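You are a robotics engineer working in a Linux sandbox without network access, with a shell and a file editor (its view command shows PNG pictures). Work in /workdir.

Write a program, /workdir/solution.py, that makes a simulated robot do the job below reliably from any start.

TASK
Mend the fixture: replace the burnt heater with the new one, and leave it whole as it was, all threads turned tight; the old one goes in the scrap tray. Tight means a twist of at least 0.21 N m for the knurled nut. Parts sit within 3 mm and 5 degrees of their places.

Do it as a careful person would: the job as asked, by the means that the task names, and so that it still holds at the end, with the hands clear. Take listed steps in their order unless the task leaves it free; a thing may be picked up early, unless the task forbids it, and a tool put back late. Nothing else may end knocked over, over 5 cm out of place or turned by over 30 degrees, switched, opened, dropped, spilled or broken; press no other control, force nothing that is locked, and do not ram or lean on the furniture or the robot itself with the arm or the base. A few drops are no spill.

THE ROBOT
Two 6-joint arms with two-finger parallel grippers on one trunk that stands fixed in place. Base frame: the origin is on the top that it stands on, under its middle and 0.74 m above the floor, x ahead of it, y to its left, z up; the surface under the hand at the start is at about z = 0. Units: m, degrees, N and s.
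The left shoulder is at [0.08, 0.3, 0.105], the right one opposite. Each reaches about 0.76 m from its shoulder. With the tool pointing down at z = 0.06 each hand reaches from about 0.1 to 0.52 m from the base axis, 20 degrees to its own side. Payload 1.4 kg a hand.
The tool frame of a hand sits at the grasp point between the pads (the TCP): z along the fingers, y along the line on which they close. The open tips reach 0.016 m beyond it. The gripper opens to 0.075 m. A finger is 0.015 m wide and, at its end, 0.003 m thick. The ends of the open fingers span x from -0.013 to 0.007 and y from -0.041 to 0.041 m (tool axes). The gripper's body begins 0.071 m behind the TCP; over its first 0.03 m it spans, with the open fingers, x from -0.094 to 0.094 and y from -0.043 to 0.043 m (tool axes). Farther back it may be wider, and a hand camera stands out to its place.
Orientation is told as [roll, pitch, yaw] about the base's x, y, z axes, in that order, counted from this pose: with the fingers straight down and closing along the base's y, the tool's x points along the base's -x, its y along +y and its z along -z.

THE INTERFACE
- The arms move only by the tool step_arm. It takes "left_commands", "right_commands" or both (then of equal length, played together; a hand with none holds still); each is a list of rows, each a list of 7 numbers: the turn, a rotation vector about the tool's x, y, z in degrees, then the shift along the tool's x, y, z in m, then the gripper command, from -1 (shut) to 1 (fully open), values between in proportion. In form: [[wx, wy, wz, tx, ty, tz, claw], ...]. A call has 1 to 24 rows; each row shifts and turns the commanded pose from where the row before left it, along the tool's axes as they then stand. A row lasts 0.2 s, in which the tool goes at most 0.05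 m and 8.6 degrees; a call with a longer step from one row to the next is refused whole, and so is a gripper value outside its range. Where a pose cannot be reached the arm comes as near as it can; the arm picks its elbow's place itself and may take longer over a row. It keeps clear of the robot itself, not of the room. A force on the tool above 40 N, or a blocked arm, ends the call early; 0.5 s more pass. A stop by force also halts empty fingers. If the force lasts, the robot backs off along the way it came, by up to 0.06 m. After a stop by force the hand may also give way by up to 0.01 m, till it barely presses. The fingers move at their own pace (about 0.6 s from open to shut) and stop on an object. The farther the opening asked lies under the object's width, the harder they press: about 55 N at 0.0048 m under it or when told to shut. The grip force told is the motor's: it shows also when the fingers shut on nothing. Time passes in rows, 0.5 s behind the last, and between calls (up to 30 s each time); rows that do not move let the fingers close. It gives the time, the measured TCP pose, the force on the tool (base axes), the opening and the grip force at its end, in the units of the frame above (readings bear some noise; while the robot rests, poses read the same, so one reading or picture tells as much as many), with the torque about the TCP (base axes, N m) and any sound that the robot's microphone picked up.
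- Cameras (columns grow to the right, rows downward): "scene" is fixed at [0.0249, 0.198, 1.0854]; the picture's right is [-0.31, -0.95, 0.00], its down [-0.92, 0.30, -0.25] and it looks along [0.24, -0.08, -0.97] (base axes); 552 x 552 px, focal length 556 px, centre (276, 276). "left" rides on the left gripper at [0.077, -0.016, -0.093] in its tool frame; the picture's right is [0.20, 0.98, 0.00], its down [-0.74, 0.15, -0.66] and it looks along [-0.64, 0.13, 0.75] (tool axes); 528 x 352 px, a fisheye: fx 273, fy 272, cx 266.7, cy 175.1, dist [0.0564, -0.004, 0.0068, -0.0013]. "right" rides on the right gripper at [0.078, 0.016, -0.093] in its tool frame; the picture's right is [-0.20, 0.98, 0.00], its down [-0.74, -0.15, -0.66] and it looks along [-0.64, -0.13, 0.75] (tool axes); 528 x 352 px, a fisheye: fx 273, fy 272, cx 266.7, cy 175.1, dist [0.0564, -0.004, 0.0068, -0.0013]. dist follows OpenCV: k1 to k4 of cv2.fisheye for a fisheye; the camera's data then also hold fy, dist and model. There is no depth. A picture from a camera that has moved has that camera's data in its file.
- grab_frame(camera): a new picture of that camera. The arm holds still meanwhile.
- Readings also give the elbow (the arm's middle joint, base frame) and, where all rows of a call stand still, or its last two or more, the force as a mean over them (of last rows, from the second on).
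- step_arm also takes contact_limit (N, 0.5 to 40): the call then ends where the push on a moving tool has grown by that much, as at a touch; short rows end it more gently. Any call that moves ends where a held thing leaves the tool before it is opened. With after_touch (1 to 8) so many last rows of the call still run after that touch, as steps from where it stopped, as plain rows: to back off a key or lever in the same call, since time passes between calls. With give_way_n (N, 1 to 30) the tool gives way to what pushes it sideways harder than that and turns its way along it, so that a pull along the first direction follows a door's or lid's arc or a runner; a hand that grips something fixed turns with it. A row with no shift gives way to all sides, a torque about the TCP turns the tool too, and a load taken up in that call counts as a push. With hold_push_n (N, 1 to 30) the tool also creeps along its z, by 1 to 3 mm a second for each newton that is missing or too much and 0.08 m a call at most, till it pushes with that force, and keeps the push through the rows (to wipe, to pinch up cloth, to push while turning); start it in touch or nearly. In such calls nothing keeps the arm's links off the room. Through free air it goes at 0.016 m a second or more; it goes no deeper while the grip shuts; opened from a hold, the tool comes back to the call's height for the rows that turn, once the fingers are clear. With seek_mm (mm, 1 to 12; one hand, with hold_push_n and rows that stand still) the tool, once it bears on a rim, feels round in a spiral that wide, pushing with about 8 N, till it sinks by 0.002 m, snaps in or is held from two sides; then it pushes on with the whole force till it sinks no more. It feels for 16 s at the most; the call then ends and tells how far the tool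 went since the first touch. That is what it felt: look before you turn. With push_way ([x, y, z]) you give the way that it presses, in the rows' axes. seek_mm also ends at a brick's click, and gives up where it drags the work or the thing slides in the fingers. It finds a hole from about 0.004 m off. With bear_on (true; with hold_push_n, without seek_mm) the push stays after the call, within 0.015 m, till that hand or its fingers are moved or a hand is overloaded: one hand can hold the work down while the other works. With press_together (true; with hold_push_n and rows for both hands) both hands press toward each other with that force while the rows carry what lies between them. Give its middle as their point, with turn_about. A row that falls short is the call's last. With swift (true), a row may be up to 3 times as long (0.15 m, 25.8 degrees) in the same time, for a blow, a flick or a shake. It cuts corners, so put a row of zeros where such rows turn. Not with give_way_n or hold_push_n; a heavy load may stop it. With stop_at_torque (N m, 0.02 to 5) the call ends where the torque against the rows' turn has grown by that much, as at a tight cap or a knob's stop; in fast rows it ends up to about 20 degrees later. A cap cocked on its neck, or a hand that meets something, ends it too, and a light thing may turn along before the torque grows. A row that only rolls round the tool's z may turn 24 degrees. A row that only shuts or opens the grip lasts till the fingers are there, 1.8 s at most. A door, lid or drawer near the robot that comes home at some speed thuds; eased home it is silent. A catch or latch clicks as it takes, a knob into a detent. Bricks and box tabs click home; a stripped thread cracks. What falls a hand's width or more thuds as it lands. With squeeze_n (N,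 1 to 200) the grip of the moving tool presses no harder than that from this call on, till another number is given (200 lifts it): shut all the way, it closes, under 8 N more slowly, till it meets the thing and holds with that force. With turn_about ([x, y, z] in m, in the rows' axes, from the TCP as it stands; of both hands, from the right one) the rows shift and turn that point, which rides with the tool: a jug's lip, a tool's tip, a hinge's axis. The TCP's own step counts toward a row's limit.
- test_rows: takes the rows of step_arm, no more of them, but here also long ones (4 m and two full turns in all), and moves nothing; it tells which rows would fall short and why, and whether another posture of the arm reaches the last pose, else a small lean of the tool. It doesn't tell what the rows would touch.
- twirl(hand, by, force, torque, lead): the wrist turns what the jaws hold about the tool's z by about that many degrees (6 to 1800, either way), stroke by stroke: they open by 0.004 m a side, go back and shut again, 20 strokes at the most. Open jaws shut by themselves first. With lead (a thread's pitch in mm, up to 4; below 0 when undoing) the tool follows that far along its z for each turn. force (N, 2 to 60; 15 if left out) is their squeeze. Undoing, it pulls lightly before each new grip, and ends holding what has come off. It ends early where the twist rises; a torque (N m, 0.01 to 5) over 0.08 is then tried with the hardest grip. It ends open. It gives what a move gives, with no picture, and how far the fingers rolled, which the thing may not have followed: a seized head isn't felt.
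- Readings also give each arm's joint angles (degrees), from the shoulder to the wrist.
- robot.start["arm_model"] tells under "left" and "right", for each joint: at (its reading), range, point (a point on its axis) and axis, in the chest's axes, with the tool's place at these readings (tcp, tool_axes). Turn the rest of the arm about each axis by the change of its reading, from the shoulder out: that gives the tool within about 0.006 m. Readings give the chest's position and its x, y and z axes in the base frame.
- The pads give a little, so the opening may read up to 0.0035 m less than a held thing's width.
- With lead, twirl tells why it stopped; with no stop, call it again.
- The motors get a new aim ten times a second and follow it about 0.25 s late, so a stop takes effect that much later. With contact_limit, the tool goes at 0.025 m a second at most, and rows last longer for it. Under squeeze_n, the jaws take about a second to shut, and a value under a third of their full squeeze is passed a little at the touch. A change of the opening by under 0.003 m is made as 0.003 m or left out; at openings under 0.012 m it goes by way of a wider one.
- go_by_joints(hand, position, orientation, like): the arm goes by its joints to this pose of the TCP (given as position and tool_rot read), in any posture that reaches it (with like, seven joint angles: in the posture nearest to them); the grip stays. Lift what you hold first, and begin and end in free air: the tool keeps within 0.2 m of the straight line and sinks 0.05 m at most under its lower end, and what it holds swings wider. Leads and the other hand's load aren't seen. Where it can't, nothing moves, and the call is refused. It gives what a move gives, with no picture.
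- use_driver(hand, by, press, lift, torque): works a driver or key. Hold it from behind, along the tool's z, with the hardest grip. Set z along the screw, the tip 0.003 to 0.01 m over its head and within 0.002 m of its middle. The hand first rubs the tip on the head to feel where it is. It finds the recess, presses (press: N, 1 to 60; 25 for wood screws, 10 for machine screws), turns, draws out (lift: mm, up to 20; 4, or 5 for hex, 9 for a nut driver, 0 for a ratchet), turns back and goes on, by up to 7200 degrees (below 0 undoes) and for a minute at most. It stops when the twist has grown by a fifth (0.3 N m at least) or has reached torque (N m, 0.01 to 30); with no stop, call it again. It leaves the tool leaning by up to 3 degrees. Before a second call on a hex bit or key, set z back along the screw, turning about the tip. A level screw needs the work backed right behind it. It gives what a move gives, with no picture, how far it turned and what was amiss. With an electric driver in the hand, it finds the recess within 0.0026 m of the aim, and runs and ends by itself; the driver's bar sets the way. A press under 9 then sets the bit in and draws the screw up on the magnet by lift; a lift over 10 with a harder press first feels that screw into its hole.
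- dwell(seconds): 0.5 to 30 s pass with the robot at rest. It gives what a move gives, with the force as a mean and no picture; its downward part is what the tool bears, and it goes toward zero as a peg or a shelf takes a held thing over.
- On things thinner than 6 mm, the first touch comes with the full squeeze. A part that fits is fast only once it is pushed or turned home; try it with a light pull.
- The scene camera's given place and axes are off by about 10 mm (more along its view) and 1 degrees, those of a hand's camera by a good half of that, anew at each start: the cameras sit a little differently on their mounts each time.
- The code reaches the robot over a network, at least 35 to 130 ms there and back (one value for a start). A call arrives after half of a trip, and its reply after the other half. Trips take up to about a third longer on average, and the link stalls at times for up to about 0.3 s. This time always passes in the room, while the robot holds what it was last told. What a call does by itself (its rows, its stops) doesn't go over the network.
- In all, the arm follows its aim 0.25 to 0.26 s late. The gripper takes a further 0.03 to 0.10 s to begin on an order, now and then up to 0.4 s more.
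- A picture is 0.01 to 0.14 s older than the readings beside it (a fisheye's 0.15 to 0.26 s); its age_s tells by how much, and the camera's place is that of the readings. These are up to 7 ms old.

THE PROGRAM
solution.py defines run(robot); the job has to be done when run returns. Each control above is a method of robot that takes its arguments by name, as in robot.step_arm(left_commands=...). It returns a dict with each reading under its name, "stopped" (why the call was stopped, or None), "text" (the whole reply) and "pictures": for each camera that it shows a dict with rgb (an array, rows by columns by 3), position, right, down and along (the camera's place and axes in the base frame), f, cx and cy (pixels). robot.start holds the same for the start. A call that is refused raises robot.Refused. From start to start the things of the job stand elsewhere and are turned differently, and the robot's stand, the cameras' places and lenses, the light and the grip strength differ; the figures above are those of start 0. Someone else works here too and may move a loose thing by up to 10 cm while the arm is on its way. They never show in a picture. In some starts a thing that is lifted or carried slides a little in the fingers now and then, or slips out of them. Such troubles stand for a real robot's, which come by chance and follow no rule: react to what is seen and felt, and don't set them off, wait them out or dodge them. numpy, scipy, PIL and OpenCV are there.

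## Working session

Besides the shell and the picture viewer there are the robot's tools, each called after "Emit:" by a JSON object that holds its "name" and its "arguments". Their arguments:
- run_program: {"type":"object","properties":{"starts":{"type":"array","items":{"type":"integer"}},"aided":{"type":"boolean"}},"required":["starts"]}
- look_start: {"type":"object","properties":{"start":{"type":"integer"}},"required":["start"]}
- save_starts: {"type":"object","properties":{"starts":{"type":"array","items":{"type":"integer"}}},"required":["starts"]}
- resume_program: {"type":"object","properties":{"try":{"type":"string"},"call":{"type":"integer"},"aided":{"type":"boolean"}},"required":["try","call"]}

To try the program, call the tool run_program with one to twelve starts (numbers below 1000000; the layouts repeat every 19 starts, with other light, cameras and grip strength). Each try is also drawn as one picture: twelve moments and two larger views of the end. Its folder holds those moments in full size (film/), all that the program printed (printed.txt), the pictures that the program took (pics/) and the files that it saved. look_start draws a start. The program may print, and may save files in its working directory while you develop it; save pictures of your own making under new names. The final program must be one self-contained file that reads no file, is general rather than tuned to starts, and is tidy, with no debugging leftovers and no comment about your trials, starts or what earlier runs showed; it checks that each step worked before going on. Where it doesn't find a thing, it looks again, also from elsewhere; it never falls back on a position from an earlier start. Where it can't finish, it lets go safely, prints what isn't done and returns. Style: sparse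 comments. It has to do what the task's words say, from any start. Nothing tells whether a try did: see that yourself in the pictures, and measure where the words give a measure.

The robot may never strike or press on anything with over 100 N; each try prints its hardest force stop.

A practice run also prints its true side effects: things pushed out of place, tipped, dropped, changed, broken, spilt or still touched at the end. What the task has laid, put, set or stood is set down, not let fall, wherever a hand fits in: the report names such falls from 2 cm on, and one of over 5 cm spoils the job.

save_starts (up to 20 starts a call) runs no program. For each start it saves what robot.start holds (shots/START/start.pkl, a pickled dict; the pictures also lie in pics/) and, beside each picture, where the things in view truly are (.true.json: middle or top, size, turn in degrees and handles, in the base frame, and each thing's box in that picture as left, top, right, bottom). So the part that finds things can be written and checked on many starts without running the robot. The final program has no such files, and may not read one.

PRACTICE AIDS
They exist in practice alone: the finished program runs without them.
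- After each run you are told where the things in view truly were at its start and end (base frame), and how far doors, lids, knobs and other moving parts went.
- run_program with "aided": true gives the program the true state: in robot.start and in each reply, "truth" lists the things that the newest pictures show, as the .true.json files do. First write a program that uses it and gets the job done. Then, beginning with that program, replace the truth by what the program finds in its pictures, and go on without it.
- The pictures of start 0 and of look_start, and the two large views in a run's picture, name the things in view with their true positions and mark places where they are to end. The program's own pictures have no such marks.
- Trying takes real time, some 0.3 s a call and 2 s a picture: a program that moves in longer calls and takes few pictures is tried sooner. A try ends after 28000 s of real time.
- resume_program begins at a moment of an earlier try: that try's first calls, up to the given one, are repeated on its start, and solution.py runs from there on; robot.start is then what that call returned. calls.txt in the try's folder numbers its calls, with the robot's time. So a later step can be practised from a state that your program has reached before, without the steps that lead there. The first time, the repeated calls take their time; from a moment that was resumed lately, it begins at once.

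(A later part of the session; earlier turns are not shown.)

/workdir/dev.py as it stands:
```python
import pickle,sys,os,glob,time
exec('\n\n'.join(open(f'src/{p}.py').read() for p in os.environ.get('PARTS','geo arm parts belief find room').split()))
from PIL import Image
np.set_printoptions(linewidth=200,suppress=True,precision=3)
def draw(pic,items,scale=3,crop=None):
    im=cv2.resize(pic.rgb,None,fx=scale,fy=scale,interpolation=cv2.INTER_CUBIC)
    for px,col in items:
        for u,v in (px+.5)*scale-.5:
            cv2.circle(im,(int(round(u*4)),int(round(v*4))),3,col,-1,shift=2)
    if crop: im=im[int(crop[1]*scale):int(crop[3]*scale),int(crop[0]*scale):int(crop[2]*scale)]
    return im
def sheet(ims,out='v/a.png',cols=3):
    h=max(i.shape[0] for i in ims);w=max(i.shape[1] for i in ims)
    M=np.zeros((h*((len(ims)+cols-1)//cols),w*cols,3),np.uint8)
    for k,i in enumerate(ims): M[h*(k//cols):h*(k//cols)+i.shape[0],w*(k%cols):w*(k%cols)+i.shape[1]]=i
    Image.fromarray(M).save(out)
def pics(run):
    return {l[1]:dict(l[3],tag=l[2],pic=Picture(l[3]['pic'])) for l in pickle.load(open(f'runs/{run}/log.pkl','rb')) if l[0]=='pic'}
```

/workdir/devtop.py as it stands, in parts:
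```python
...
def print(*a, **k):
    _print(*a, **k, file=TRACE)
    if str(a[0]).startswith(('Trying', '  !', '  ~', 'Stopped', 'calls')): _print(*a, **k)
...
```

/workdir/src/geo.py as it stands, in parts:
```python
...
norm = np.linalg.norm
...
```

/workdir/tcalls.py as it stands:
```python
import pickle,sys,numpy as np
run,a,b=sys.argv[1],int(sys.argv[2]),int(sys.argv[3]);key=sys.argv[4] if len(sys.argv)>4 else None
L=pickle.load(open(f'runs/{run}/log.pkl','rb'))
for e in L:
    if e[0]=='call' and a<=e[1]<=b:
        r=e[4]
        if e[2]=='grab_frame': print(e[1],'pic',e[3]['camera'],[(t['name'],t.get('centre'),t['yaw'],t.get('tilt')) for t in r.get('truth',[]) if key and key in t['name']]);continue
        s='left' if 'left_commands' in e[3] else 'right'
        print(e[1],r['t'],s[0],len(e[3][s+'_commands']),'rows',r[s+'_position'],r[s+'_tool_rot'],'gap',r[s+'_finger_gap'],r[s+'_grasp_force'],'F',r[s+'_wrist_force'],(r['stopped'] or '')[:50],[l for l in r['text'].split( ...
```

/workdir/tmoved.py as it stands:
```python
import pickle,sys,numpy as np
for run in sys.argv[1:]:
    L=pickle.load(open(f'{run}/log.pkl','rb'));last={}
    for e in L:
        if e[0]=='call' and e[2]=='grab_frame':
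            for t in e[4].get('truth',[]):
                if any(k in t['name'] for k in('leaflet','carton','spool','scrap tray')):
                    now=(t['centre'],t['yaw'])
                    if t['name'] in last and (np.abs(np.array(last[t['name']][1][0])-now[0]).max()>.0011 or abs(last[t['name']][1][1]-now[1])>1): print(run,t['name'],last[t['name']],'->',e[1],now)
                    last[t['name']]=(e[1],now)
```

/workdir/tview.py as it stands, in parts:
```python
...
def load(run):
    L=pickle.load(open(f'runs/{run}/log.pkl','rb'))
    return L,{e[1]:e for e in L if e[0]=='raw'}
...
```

View /workdir/v/a.png

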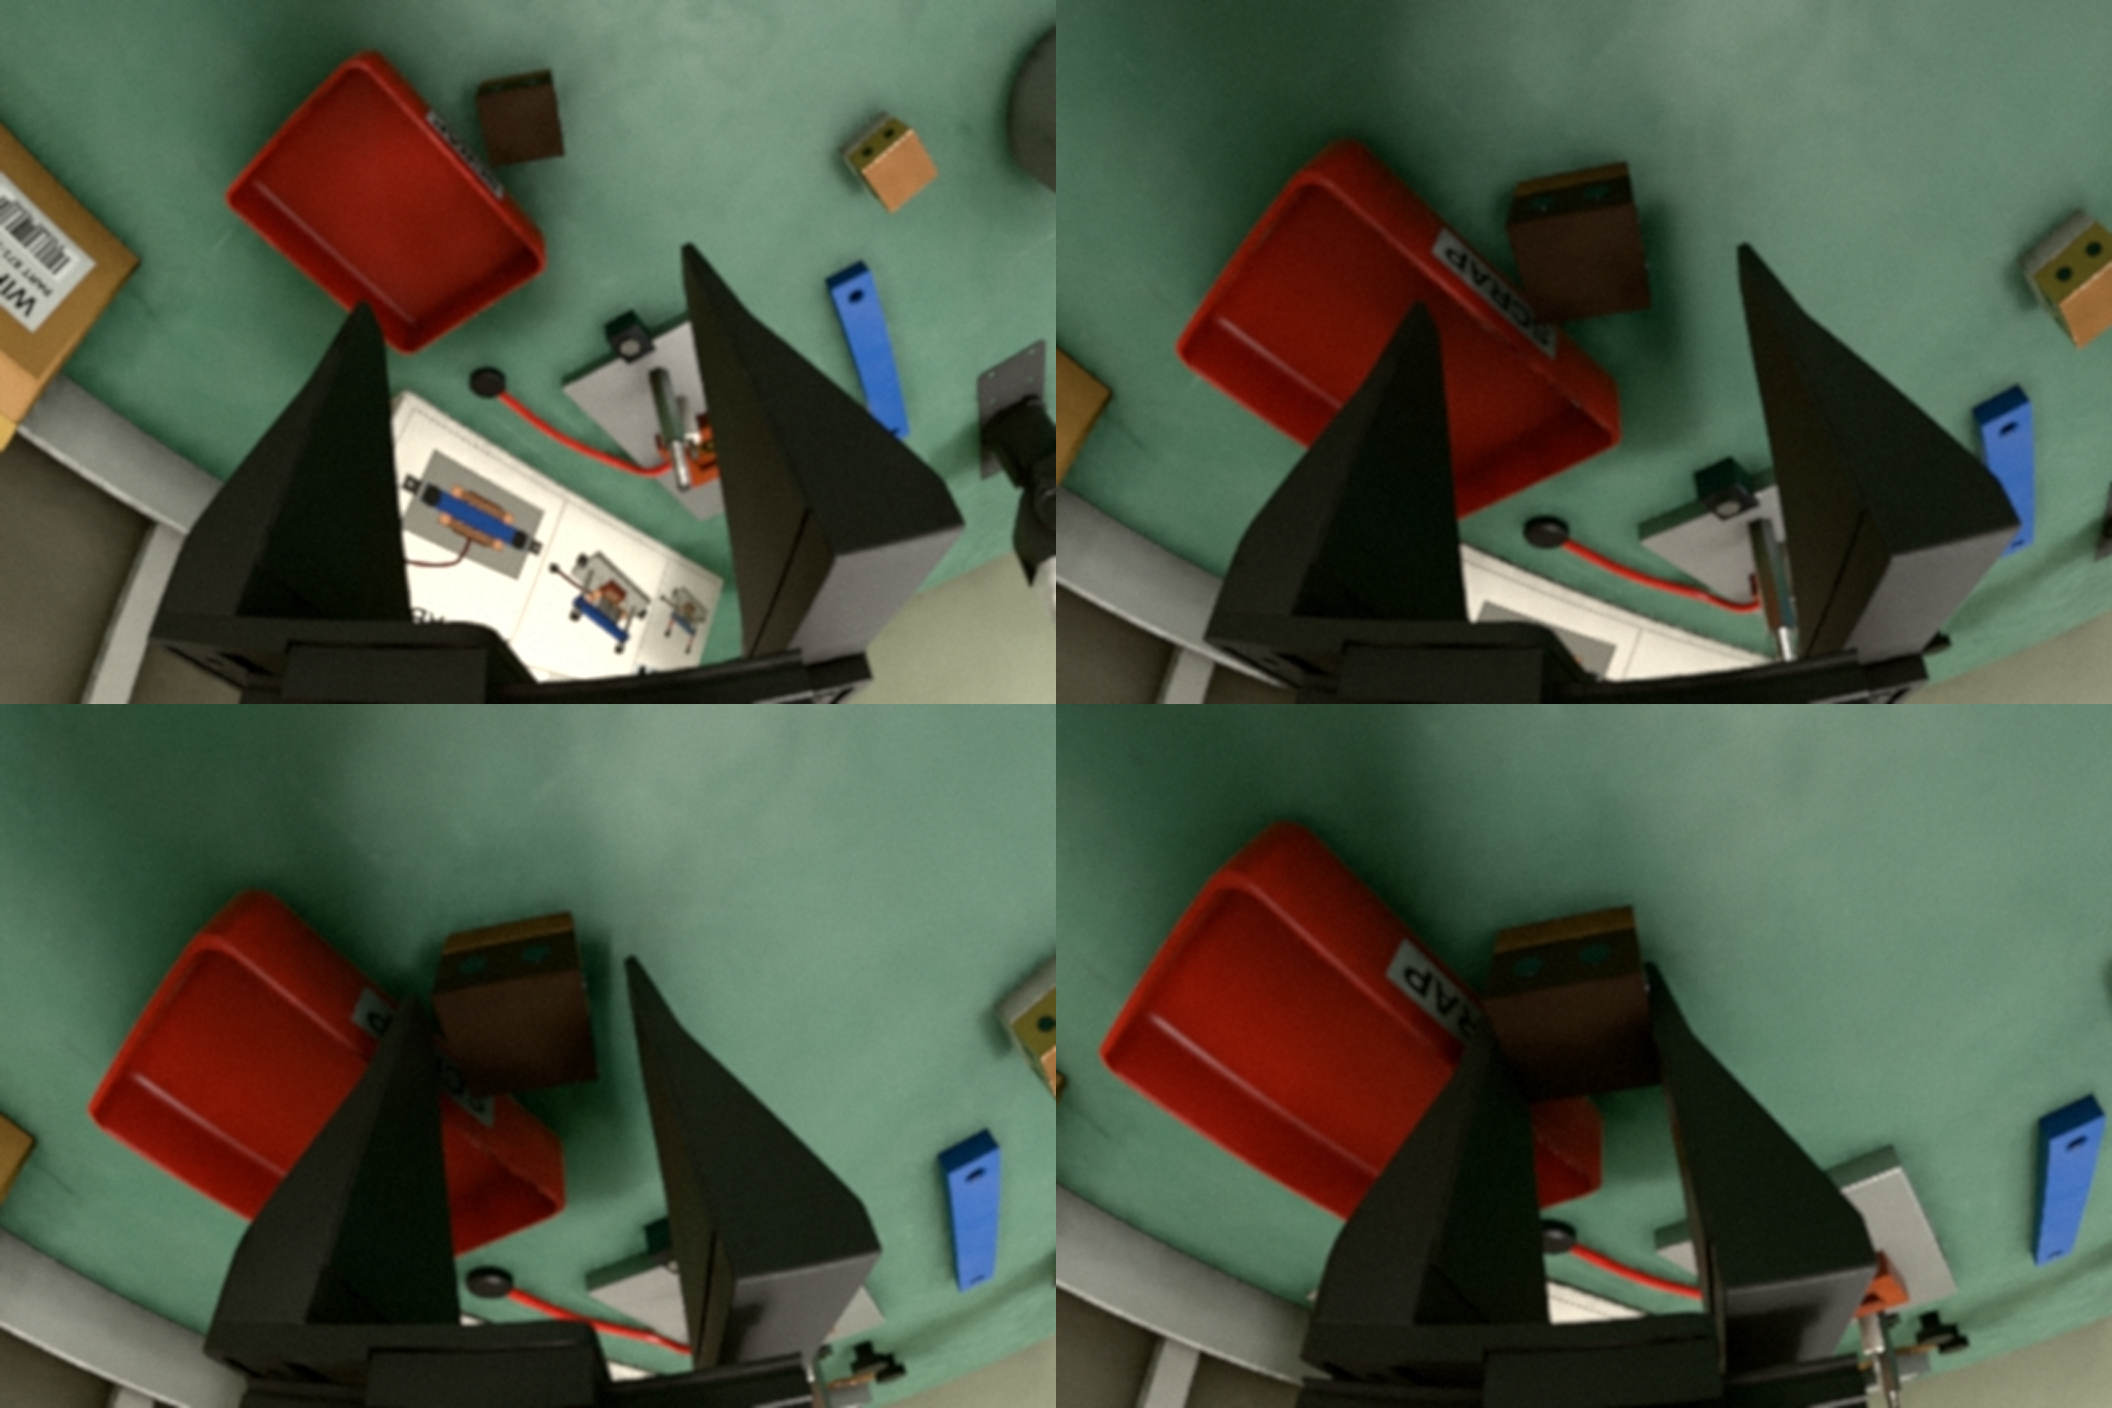

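```bash
cd /workdir && for s in 23 25 28 29 30; do echo == $s; grep -B5 -A1 "Trying" runs/016_start$s/trace.txt | cut -c1-170; done
```

```text
== 23
    330 r fixture seen 0.59/235 d [-0.3 -0.5  0.2] [-0.1  0.  -0.2] at [-156.3   95.9  160.1]
    330 r burnt heater seen 0.83/51 d [-0.7  0.2  0.4] [-0.   0.1 -0. ] at [  4.6  -1.  160.5]
    332 r fixture seen 0.76/137 d [ 0.5 -0.3 -0.2] [ 0.2 -0.   0. ] at [-159.8  101.7   57.7]
    332 r burnt heater NOT SEEN 0.00/79 d [0. 0. 0.] [0. 0. 0.] at [-1.9  0.6 57.7]
    332 r search burnt heater (array([304.8, -47.5]), 50)
Trying again: the burnt heater wasn't where expected
334 588s TAKE burnt heater right
== 25
    309 r fixture seen 0.57/286 d [ 0.6 -0.8  0.4] [-0.1 -0.1  0.1] at [-87.6 147.1 160.5]
    309 r burnt heater seen 0.74/60 d [-0.1 -0.8  0.1] [-0.   0.   0.3] at [  1.3   0.8 160.6]
    311 r fixture seen 0.68/155 d [-1.1 -0.1  0.1] [ 0.1  0.  -0.2] at [-87.  147.4  57.9]
    311 r burnt heater NOT SEEN 0.00/100 d [0. 0. 0.] [0. 0. 0.] at [ 0.7  1.4 57.9]
    311 r search burnt heater (array([152. , -87.3]), -17)
Trying again: the burnt heater wasn't where expected
313 585s TAKE burnt heater right
== 28
    326 r fixture seen 0.69/136 d [ 0.1  0.8 -0.1] [0.1 0.  0. ] at [-138.1  114.2   43.5]
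    329 hold 0.56/70 [ 0.1  0.2 28.6] [-0.2 -0.4 -0.1]
    329 r fixture seen 0.69/226 d [ 1.9  1.2 -1.6] [0.3 0.4 0.1] at [-251.   -72.1  157.6]
    329 r tray NOT SEEN 0.16/112 d [0. 0. 0.] [0. 0. 0.] at [ -1.3  -0.5 157.6]
    329 r search tray (array([ 343.1, -154. ]), 90)
Trying again: the tray wasn't where expected
    332 hold 0.53/69 [ 0.   0.1 28.6] [ 0.1 -0.2  0.1]
== 29
    112 settled in 4 [-0.6  1.2  0.2] [ 0.1 -0.  -0.2]
    114 rolled to 114.0 lag -0.89 [0.8 0.2 0.2] Tz -0.05 gap 0.029
    115 contact move err [ 0.2 -1.  -4.4] [-0.5  0.5  0.2] z 117.9
    122 settled in 4 [-1.   0.8 -3.1] [-0.3  0.2 -0.4]
  ! 124 step_arm stopped in row 10 (right hand): the held thing left the tool; the commanded pose is now the measured one []
Trying again: stopped in row 10 (right hand): the held thing left the tool; the commanded pose is now the measured one
126 245s UNSCREW right
--
    135 r fixture seen 0.57/359 d [ 0.5  0.6 -0.2] [ 0.  -0.   0.1] at [-79.    1.2 115.7]
    139 settled in 4 [ 0.1  1.3 -0.7] [ 0.1 -0.2 -0.1]
    142 r fixture seen 0.55/300 d [-0.1 -0.   0.6] [-0. -0.  0.] at [-80.6  -0.1 115.8]
    142 settled in 0 [ 0.1 -0.6  1.4] [ 0.2 -0.3 -0. ]
  ! 144 step_arm stopped in row 10 (right hand): the held thing left the tool; the commanded pose is now the measured one []
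Trying again: stopped in row 10 (right hand): the held thing left the tool; the commanded pose is now the measured one
146 274s UNSCREW right
--
    154 r fixture seen 0.62/358 d [ 0.2  0.4 -0.4] [0.  0.1 0.1] at [-80.4   2.7 116. ]
    158 settled in 4 [1.  0.6 4.8] [-0.1 -1.  -0.6]
    161 r fixture seen 0.57/307 d [0.  0.2 0.1] [ 0. -0.  0.] at [-78.6   0.1 114.1]
    164 settled in 3 [ 0.8 -0.4  0. ] [-0.1 -0.4 -0. ]
  ! 166 step_arm stopped in row 9 (right hand): the held thing left the tool; the commanded pose is now the measured one []
Trying again: stopped in row 9 (right hand): the held thing left the tool; the commanded pose is now the measured one
168 305s UNSCREW right
--
    454 r fixture seen 0.67/319 d [-0.3 -0.6 -0.1] [-0.1  0.   0.1] at [-160.8  110.2  159.9]
    454 r new heater seen 0.58/49 d [-0.1 -0.5  0. ] [ 0.  0. -2.] at [ -0.7  -3.2 159.9]
    456 r fixture seen 0.65/180 d [-0.3 -0.   0.2] [ 0.  -0.1 -0. ] at [-156.9  111.2   57.6]
    456 r new heater NOT SEEN 0.00/78 d [0. 0. 0.] [0. 0. 0.] at [-1.5  0.8 57.6]
    456 r search new heater (array([242.4, -30.2]), 2)
Trying again: the new heater wasn't where expected
458 797s TAKE new heater left
    461 l fixture seen 0.65/235 d [ 0.3  0.3 -0.5] [ 0.2 -0.1  0.1] at [-82.2 107.1 163.6]
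    461 l new heater NOT SEEN 0.45/60 d [0. 0. 0.] [0. 0. 0.] at [  1.2  -2.4 163.6]
    461 l search new heater (array([242.5, -30.8]), 2)
Trying again: the new heater wasn't where expected
462 804s TAKE new heater left
== 30
204 403s TAKE load bar left
    207 l fixture seen 0.50/264 d [ 0.  -0.2  0.7] [-0.3 -0.2  0.1] at [  1.   -0.2 160.4]
    209 l fixture seen 0.48/301 d [ 0.5  0.3 -0.2] [ 0.1 -0.2  0. ] at [  0.9  -0.1 121.7]
    210 settled in 0 [ 0.2  0.7 -0.3] [-0.  -0.1 -0.1]
    212 l fixture NOT SEEN 0.37/321 d [0. 0. 0.] [0. 0. 0.] at [ 0.6 -0.1 91.9]
Trying again: the fixture doesn't show
214 418s TAKE load bar left
    216 l fixture seen 0.52/310 d [-0.2 -0.2  0.6] [-0.2 -0.1 -0.1] at [ -0.7   1.1 160.6]
    218 l fixture seen 0.54/297 d [-1.   0.6 -0.4] [ 0.1  0.  -0.1] at [ -0.4   0.4 122.2]
    219 settled in 0 [-0.4 -0.4  0. ] [-0.   0.1 -0.3]
    221 l fixture NOT SEEN 0.29/323 d [0. 0. 0.] [0. 0. 0.] at [ 2.  -1.  91.4]
Trying again: the fixture doesn't show
223 429s TAKE load bar left
    225 l fixture seen 0.56/266 d [ 0.3 -0.3  0.9] [-0.2 -0.1  0. ] at [  2.8  -2.4 160.9]
    227 l fixture seen 0.49/303 d [ 0.3  0.2 -0.7] [ 0.1 -0.1 -0.1] at [  1.4   0.3 122.4]
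    230 settled in 2 [ 0.3 -0.2 -0.3] [-0.4 -0.1  0.1]
    232 l fixture NOT SEEN 0.35/322 d [0. 0. 0.] [0. 0. 0.] at [ 0.8 -1.4 90.5]
Trying again: the fixture doesn't show
234 442s TAKE load bar left
```

```bash
cd /workdir && python3 tmoved.py runs/016_start26; python3 tcalls.py 016_start26 258 270 leaflet | cut -c1-220;  python3 tcalls.py 016_start26 412 420 leaflet | cut -c1-220; grep -n "SET DOWN\|TAKE\|STEP" runs/016_start26/trace.txt
```

```text
runs/016_start26 fixture leaflet (263, ([0.514, 0.194, 0.133], -79.0)) -> 267 ([0.523, 0.201, 0.133], -82.0)
runs/016_start26 fixture leaflet (415, ([0.523, 0.201, 0.133], -82.0)) -> 418 ([0.526, 0.198, 0.133], -83.0)
258 488.7 l 1 rows [0.2941, 0.0933, 0.0711] [-0.5, -3.7, -88.1] gap 0.0536 56.0 F [4.7, -5.0, 0.1]  
259 489.9 l 3 rows [0.2943, 0.0928, 0.0706] [-0.5, -3.8, -88.1] gap 0.0536 55.8 F [0.2, 1.1, -0.5]  
260 492.4 l 9 rows [0.2954, 0.0954, 0.0897] [-0.8, -3.4, -87.9] gap 0.0536 56.4 F [-1.3, 0.0, -7.1]  
261 494.2 l 6 rows [0.295, 0.0952, 0.0964] [-1.0, -3.2, -88.0] gap 0.0536 56.0 F [-2.7, -0.6, -6.9]  
262 pic left [('fixture leaflet', [0.514, 0.194, 0.133], -79.0, 0)]
263 pic scene [('fixture leaflet', [0.514, 0.194, 0.133], -79.0, 0)]
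264 497.1 l 6 rows [0.2952, 0.0953, 0.1586] [-1.3, -4.2, -87.9] gap 0.0536 56.0 F [-6.6, 6.3, -8.2]  
265 500.8 l 15 rows [0.3781, 0.5123, 0.1597] [2.6, -4.1, -14.5] gap 0.0536 55.8 F [-9.7, -5.1, -8.5]  
266 503.0 l 8 rows [0.3884, 0.5167, 0.0523] [0.9, -3.6, -13.3] gap 0.0536 56.5 F [1.9, 0.5, 1.1]  
267 pic left [('fixture leaflet', [0.523, 0.201, 0.133], -82.0, 0)]
268 505.7 l 7 rows [0.3858, 0.5134, 0.0344] [1.1, -2.4, -14.7] gap 0.0536 56.2 F [-0.6, 0.1, 0.9]  
269 507.1 l 4 rows [0.385, 0.5137, 0.034] [1.4, -2.1, -14.7] gap 0.0536 56.1 F [-0.2, -0.8, 0.0]  
270 508.5 l 4 rows [0.3819, 0.5122, 0.031] [1.1, -1.5, -14.1] gap 0.0536 55.9 F [0.6, 1.4, 0.7]  
412 722.0 l 3 rows [0.3827, 0.5115, 0.024] [0.9, -2.0, -13.3] gap 0.0538 55.9 F [2.6, 1.5, -0.1]  
413 724.0 l 7 rows [0.3816, 0.5112, 0.0308] [0.6, -1.6, -13.3] gap 0.0538 56.2 F [-1.8, -1.2, -5.8]  
414 726.0 l 7 rows [0.3804, 0.5106, 0.0359] [0.2, -1.2, -13.2] gap 0.0538 55.1 F [-0.4, -0.6, -6.4]  
415 pic left [('fixture leaflet', [0.523, 0.201, 0.133], -82.0, 0)]
416 728.9 l 8 rows [0.3829, 0.5073, 0.159] [2.6, -4.4, -14.0] gap 0.0538 56.1 F [-1.5, -0.3, -6.7]  
417 732.6 l 15 rows [0.2925, 0.0889, 0.1549] [-1.2, -3.7, -88.6] gap 0.0536 55.9 F [5.7, -5.7, 1.7]  
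418 pic left [('fixture leaflet', [0.526, 0.198, 0.133], -83.0, 0)]
419 735.7 l 9 rows [0.2954, 0.0954, 0.0963] [-0.4, -3.3, -87.4] gap 0.0536 56.2 F [5.5, -6.7, -0.4]  
420 pic left [('fixture leaflet', [0.526, 0.198, 0.133], -83.0, 0)]
1:STEP 0 find the things
9:STEP 1 take off the nut
50:106 204s SET DOWN nut [260. 370.   0.] 15
58:STEP 2 take off the nut
99:208 406s SET DOWN nut [300. 440.   0.] 45
107:STEP 3 take off the load bar
108:218 422s TAKE load bar left
118:233 445s SET DOWN load bar [210. 450.   0.] -120
126:STEP 4 take off the heat sink
127:246 468s TAKE heat sink left
137:263 494s SET DOWN heat sink [370. 510.   0.] 165
145:STEP 5 scrap the burnt heater
146:276 516s TAKE burnt heater left
156:293 540s SET DOWN burnt heater [180. -40.   0.] -0
164:304 559s TAKE burnt heater right
184:352 631s SET DOWN burnt heater [ 355.2 -150.8    4. ] -89
196:STEP 6 put in the new heater
197:366 651s TAKE new heater left
223:STEP 7 put in the heat sink
224:400 703s TAKE heat sink left
250:STEP 8 put in the load bar
251:437 760s TAKE load bar left
277:STEP 9 screw on a nut
278:476 823s TAKE nut left
332:STEP 10 screw on a nut
333:581 1027s TAKE nut left
401:STEP 11 tighten the first nut
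414:STEP 12 clear the hands
```

```bash
cd /workdir && python3 tview.py 016_start26:263:raw 016_start26:262:raw 016_start26:267:raw 016_start26:418:raw; cat shots/26/pics/*scene.true.json 2>/dev/null | python3 -c "
import json,sys
d=json.load(sys.stdin)
for t in (d['things'] if isinstance(d,dict) and 'things' in d else d): print(t)"
```

```text
{'name': 'new heater', 'centre': [0.189, 0.075, 0.014], 'size': [0.032, 0.032, 0.028], 'yaw': -61.0, 'tilt': 0, 'foot_top_z': [0.0, 0.028], 'box': [195, 341, 231, 377]}
{'name': 'sample heat sink', 'centre': [0.3, 0.1, 0.059], 'size': [0.112, 0.054, 0.027], 'yaw': -90.0, 'tilt': 0, 'foot_top_z': [0.046, 0.073], 'box': [272, 290, 330, 341]}
{'name': 'load bar', 'centre': [0.3, 0.1, 0.079], 'size': [0.188, 0.026, 0.012], 'yaw': -90.0, 'tilt': 0, 'foot_top_z': [0.073, 0.085], 'box': [279, 269, 325, 331]}
{'name': 'knurled nut', 'centre': [0.3, 0.18, 0.097], 'size': [0.03, 0.03, 0.024], 'yaw': -90.0, 'tilt': 0, 'foot_top_z': [0.085, 0.109], 'box': [279, 252, 301, 275]}
{'name': 'knurled nut', 'centre': [0.3, 0.02, 0.097], 'size': [0.03, 0.03, 0.024], 'yaw': -90.0, 'tilt': 0, 'foot_top_z': [0.085, 0.109], 'box': [298, 292, 325, 319]}
{'name': 'burnt heater', 'centre': [0.3, 0.1, 0.032], 'size': [0.032, 0.032, 0.028], 'yaw': -90.0, 'tilt': 0, 'foot_top_z': [0.018, 0.046], 'box': [287, 340, 301, 343]}
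{'name': 'mend scrap', 'top': [0.35, -0.155, 0.004], 'size': [0.124, 0.094], 'yaw': -90.0}
{'name': 'wipe carton', 'centre': [0.565, -0.34, 0.055], 'size': [0.2, 0.15, 0.11], 'yaw': -94.0, 'tilt': 0, 'foot_top_z': [0.0, 0.11]}
{'name': 'scrap tray', 'centre': [0.35, -0.155, 0.014], 'size': [0.13, 0.1, 0.028], 'yaw': -90.0, 'tilt': 0, 'foot_top_z': [0.0, 0.028], 'box': [330, 402, 467, 504]}
{'name': 'fixture leaflet', 'centre': [0.514, 0.194, 0.133], 'size': [0.42, 0.193, 0.265], 'yaw': -79.0, 'tilt': 0, 'foot_top_z': [0.0, 0.265], 'box': [320, 112, 551, 394]}
```

View /workdir/v/a.png

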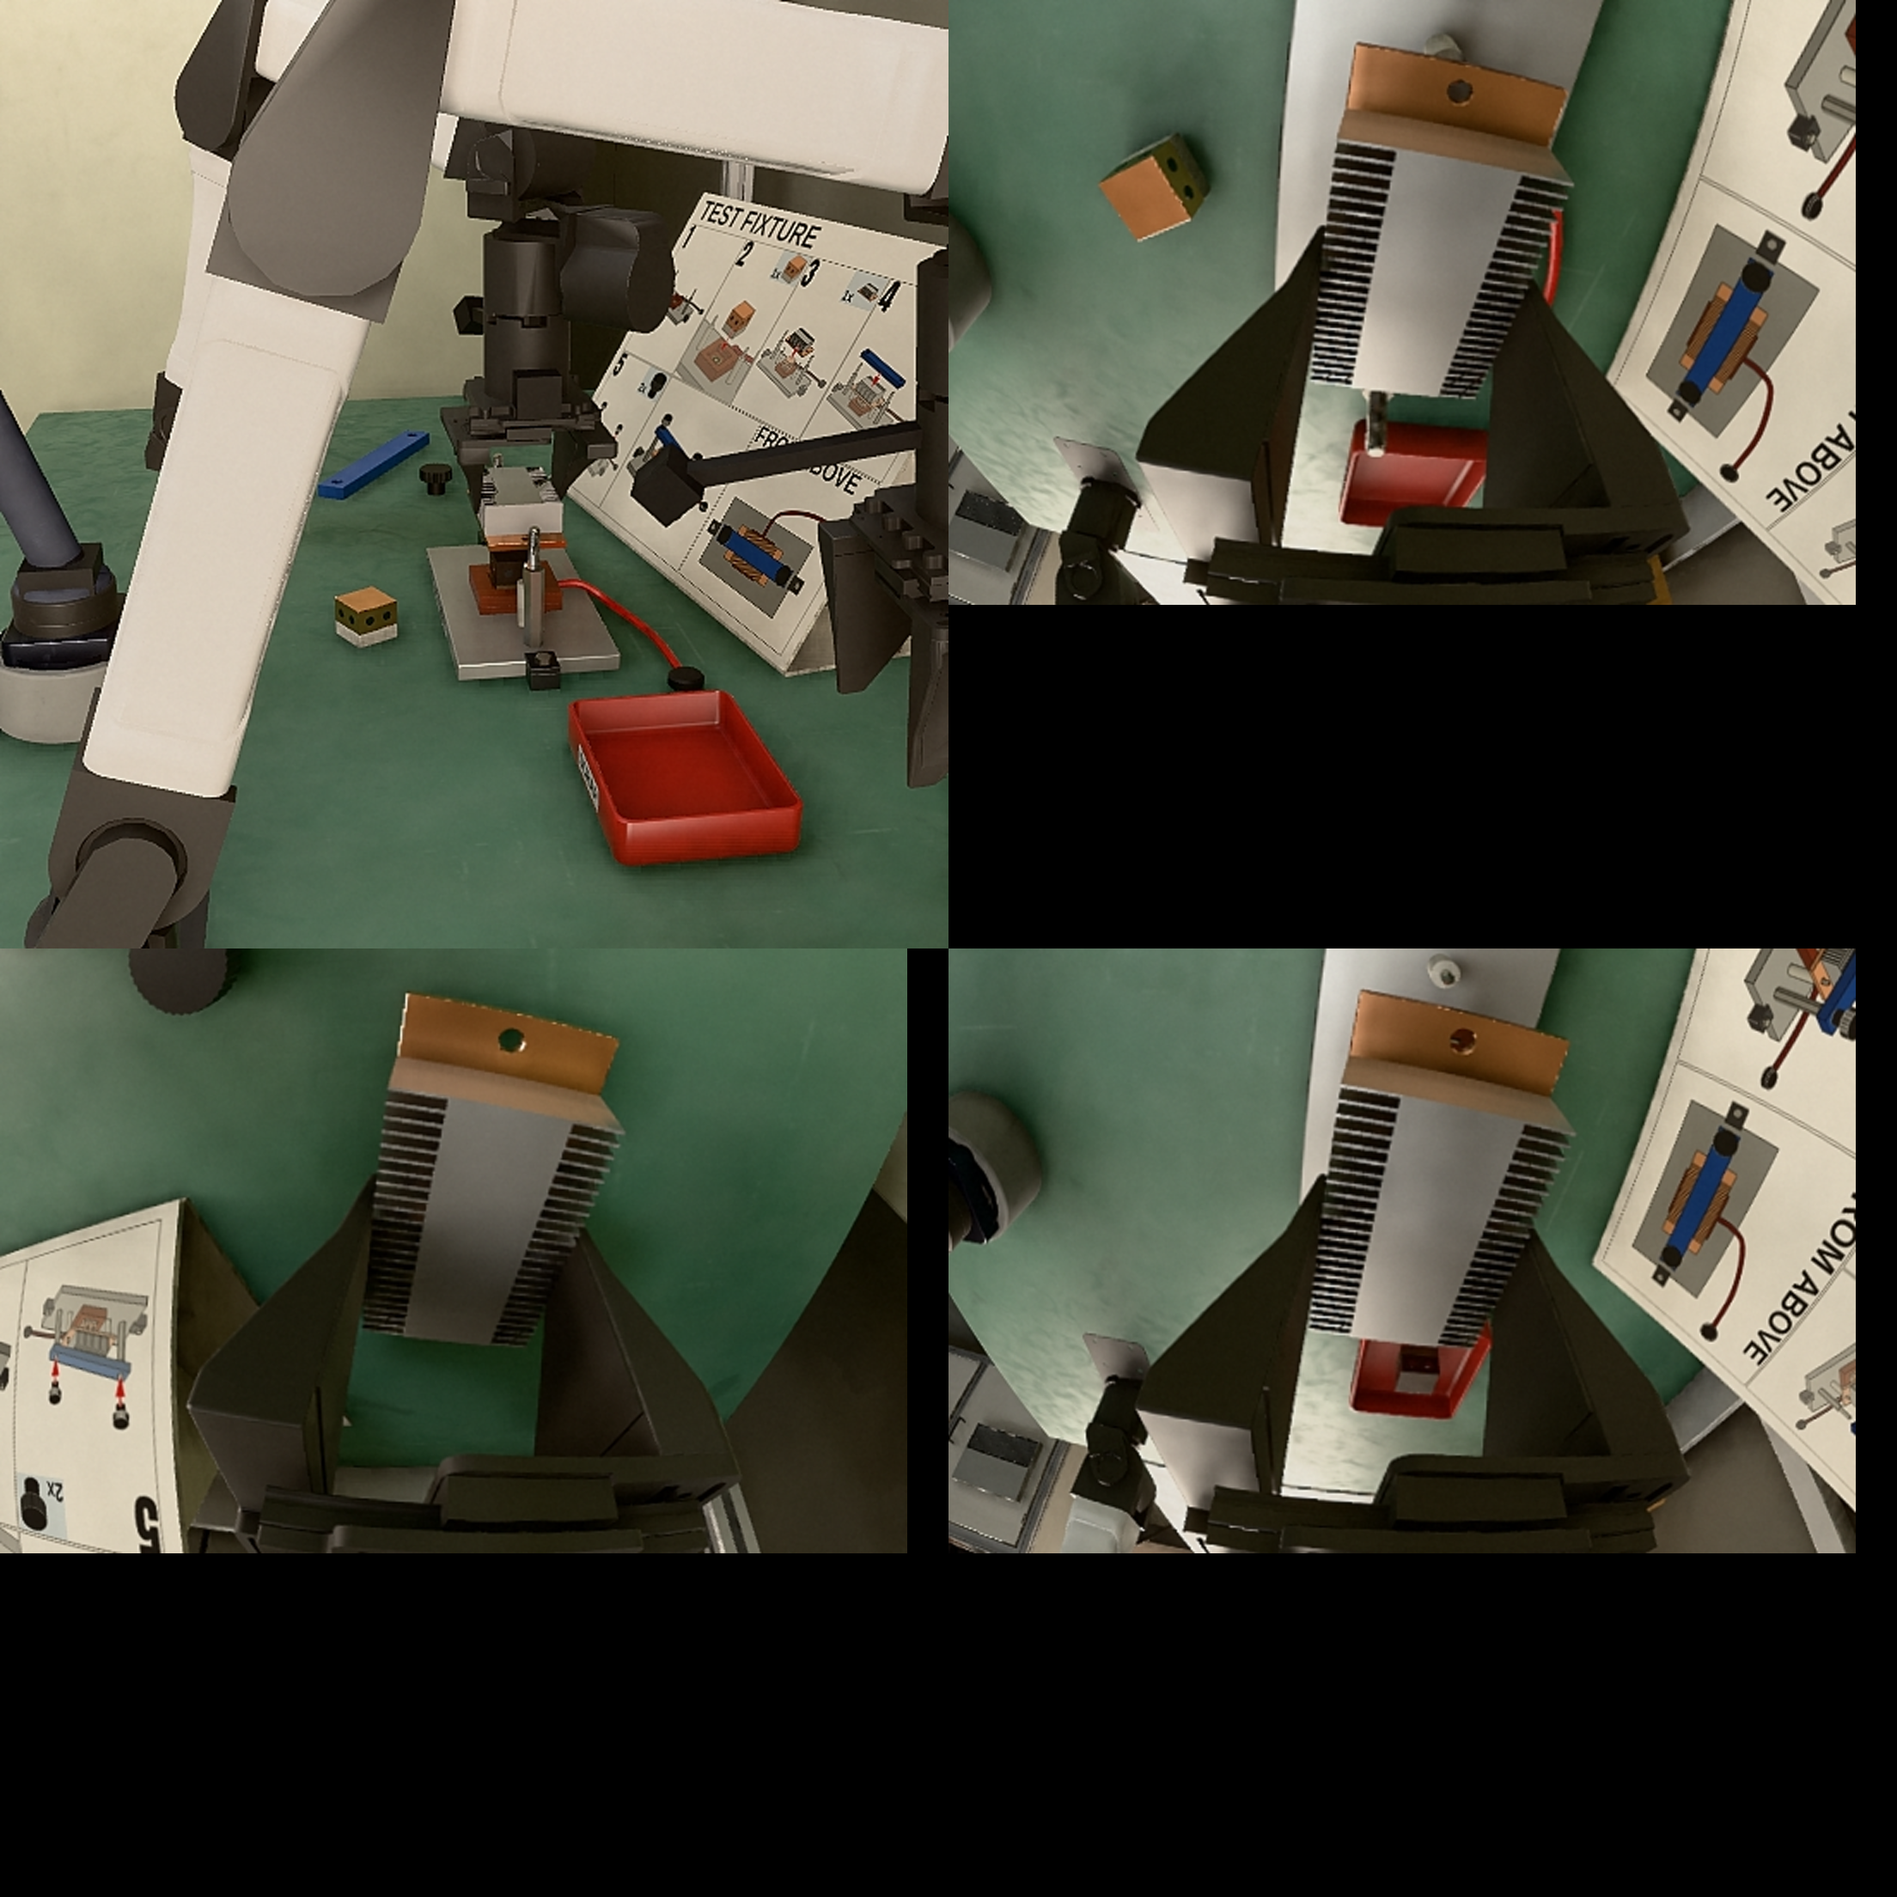

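```bash
cd /workdir && python3 - <<'E'
import json,glob,numpy as np
for s in range(19):
    things={}
    for f in glob.glob(f'shots/{s}/pics/*.true.json'):
        d=json.load(open(f))
        for t in (d['things'] if isinstance(d,dict) and 'things' in d else d): things[t['name']]=t
    out=[]
    for n,t in things.items():
        if 'centre' in t and t['foot_top_z'][1]>0.03 and not any(k in n for k in('nut','bar','sink','heater')):
            c=np.array(t['centre'][:2]);y=np.radians(t['yaw']);ex=np.array([np.cos(y),np.sin(y)]);ey=np.array([-np.sin(y),np.cos(y)])
            u=np.linspace(-.5,.5,41)[:,None]*t['size'][0]*ex+c
            rr=[]
            for base in([.06,.3],[.06,-.3]):
                if 'leaflet' in n:
                    rr.append('ridge %.2f mid %.2f'%(np.linalg.norm(u-base,axis=1).min(),min(np.linalg.norm(u+k*ey*t['size'][1]/4-base,axis=1).min() for k in(-1,1))))
                else: rr.append('%.2f'%min(np.linalg.norm(u+k*ey*t['size'][1]/2-base,axis=1).min() for k in(-1,0,1)))
            out.append(f"{n[:14]} {t['centre'][:2]} h{t['foot_top_z'][1]} {rr}")
    print(s,' | '.join(out))
E
python3 tview.py 016_start30:209:fixture 016_start30:212:fixture 016_start30:221:fixture 016_start30:232:raw
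```

```text
0 fixture leafle [0.57, 0.286] h0.265 ['ridge 0.51 mid 0.46', 'ridge 0.62 mid 0.59'] | wipe carton [0.615, -0.29] h0.11 ['0.69', '0.48'] | solder spool [0.64, 0.64] h0.04 ['0.64', '1.07']
1 fixture leafle [0.595, 0.189] h0.265 ['ridge 0.53 mid 0.48', 'ridge 0.61 mid 0.57'] | wipe carton [0.615, -0.29] h0.11 ['0.69', '0.48'] | solder spool [0.64, 0.64] h0.04 ['0.64', '1.07']
2 fixture leafle [0.512, 0.162] h0.265 ['ridge 0.44 mid 0.39', 'ridge 0.54 mid 0.49'] | wipe carton [0.565, -0.34] h0.11 ['0.69', '0.43'] | solder spool [0.59, 0.59] h0.04 ['0.57', '1.00']
3 fixture leafle [0.581, -0.164] h0.265 ['ridge 0.56 mid 0.52', 'ridge 0.53 mid 0.48'] | solder spool [0.64, 0.24] h0.04 ['0.55', '0.76']
4 fixture leafle [0.576, 0.247] h0.265 ['ridge 0.51 mid 0.47', 'ridge 0.62 mid 0.58'] | wipe carton [0.615, -0.29] h0.11 ['0.69', '0.48'] | solder spool [0.64, 0.64] h0.04 ['0.64', '1.07']
5 fixture leafle [0.553, 0.211] h0.265 ['ridge 0.48 mid 0.44', 'ridge 0.59 mid 0.55'] | wipe carton [0.615, -0.39] h0.11 ['0.76', '0.48']
6 fixture leafle [0.564, 0.176] h0.265 ['ridge 0.48 mid 0.43', 'ridge 0.60 mid 0.55'] | wipe carton [0.615, -0.39] h0.11 ['0.76', '0.48'] | solder spool [0.64, 0.54] h0.04 ['0.60', '0.98']
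7 wipe carton [0.565, -0.34] h0.11 ['0.69', '0.43'] | fixture leafle [0.514, 0.194] h0.265 ['ridge 0.43 mid 0.38', 'ridge 0.57 mid 0.53'] | solder spool [0.59, 0.59] h0.04 ['0.57', '1.00']
8 solder spool [0.64, 0.29] h0.04 ['0.55', '0.79'] | fixture leafle [0.54, -0.052] h0.265 ['ridge 0.46 mid 0.42', 'ridge 0.52 mid 0.47'] | wipe carton [0.615, -0.64] h0.11 ['0.97', '0.54']
9 fixture leafle [0.532, 0.245] h0.265 ['ridge 0.47 mid 0.42', 'ridge 0.58 mid 0.54'] | wipe carton [0.565, -0.34] h0.11 ['0.69', '0.43'] | solder spool [0.59, 0.59] h0.04 ['0.57', '1.00']
10 fixture leafle [0.588, 0.202] h0.265 ['ridge 0.51 mid 0.46', 'ridge 0.63 mid 0.58'] | wipe carton [0.615, -0.39] h0.11 ['0.76', '0.48']
11 fixture leafle [0.571, 0.287] h0.265 ['ridge 0.51 mid 0.46', 'ridge 0.64 mid 0.60'] | wipe carton [0.615, -0.29] h0.11 ['0.69', '0.48'] | solder spool [0.64, 0.64] h0.04 ['0.64', '1.07']
12 fixture leafle [0.582, 0.155] h0.265 ['ridge 0.53 mid 0.48', 'ridge 0.57 mid 0.53'] | wipe carton [0.615, -0.39] h0.11 ['0.76', '0.48'] | solder spool [0.64, 0.54] h0.04 ['0.60', '0.98']
13 solder spool [0.59, 0.24] h0.04 ['0.50', '0.72'] | fixture leafle [0.514, -0.098] h0.265 ['ridge 0.46 mid 0.42', 'ridge 0.48 mid 0.43']
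14 wipe carton [0.615, -0.29] h0.11 ['0.69', '0.48'] | fixture leafle [0.582, 0.138] h0.265 ['ridge 0.51 mid 0.46', 'ridge 0.58 mid 0.53'] | solder spool [0.64, 0.64] h0.04 ['0.64', '1.07']
15 fixture leafle [0.554, 0.187] h0.265 ['ridge 0.46 mid 0.42', 'ridge 0.60 mid 0.56'] | wipe carton [0.615, -0.39] h0.11 ['0.76', '0.48'] | solder spool [0.64, 0.54] h0.04 ['0.60', '0.98']
16 fixture leafle [0.562, -0.106] h0.265 ['ridge 0.50 mid 0.46', 'ridge 0.53 mid 0.48'] | solder spool [0.64, 0.24] h0.04 ['0.55', '0.76']
17 fixture leafle [0.571, -0.14] h0.265 ['ridge 0.53 mid 0.49', 'ridge 0.53 mid 0.48'] | solder spool [0.64, 0.29] h0.04 ['0.55', '0.79'] | wipe carton [0.615, -0.64] h0.11 ['0.97', '0.54']
18 fixture leafle [0.479, 0.142] h0.265 ['ridge 0.27 mid 0.24', 'ridge 0.61 mid 0.56'] | wipe carton [0.817, -0.159] h0.11 ['0.77', '0.66']
```

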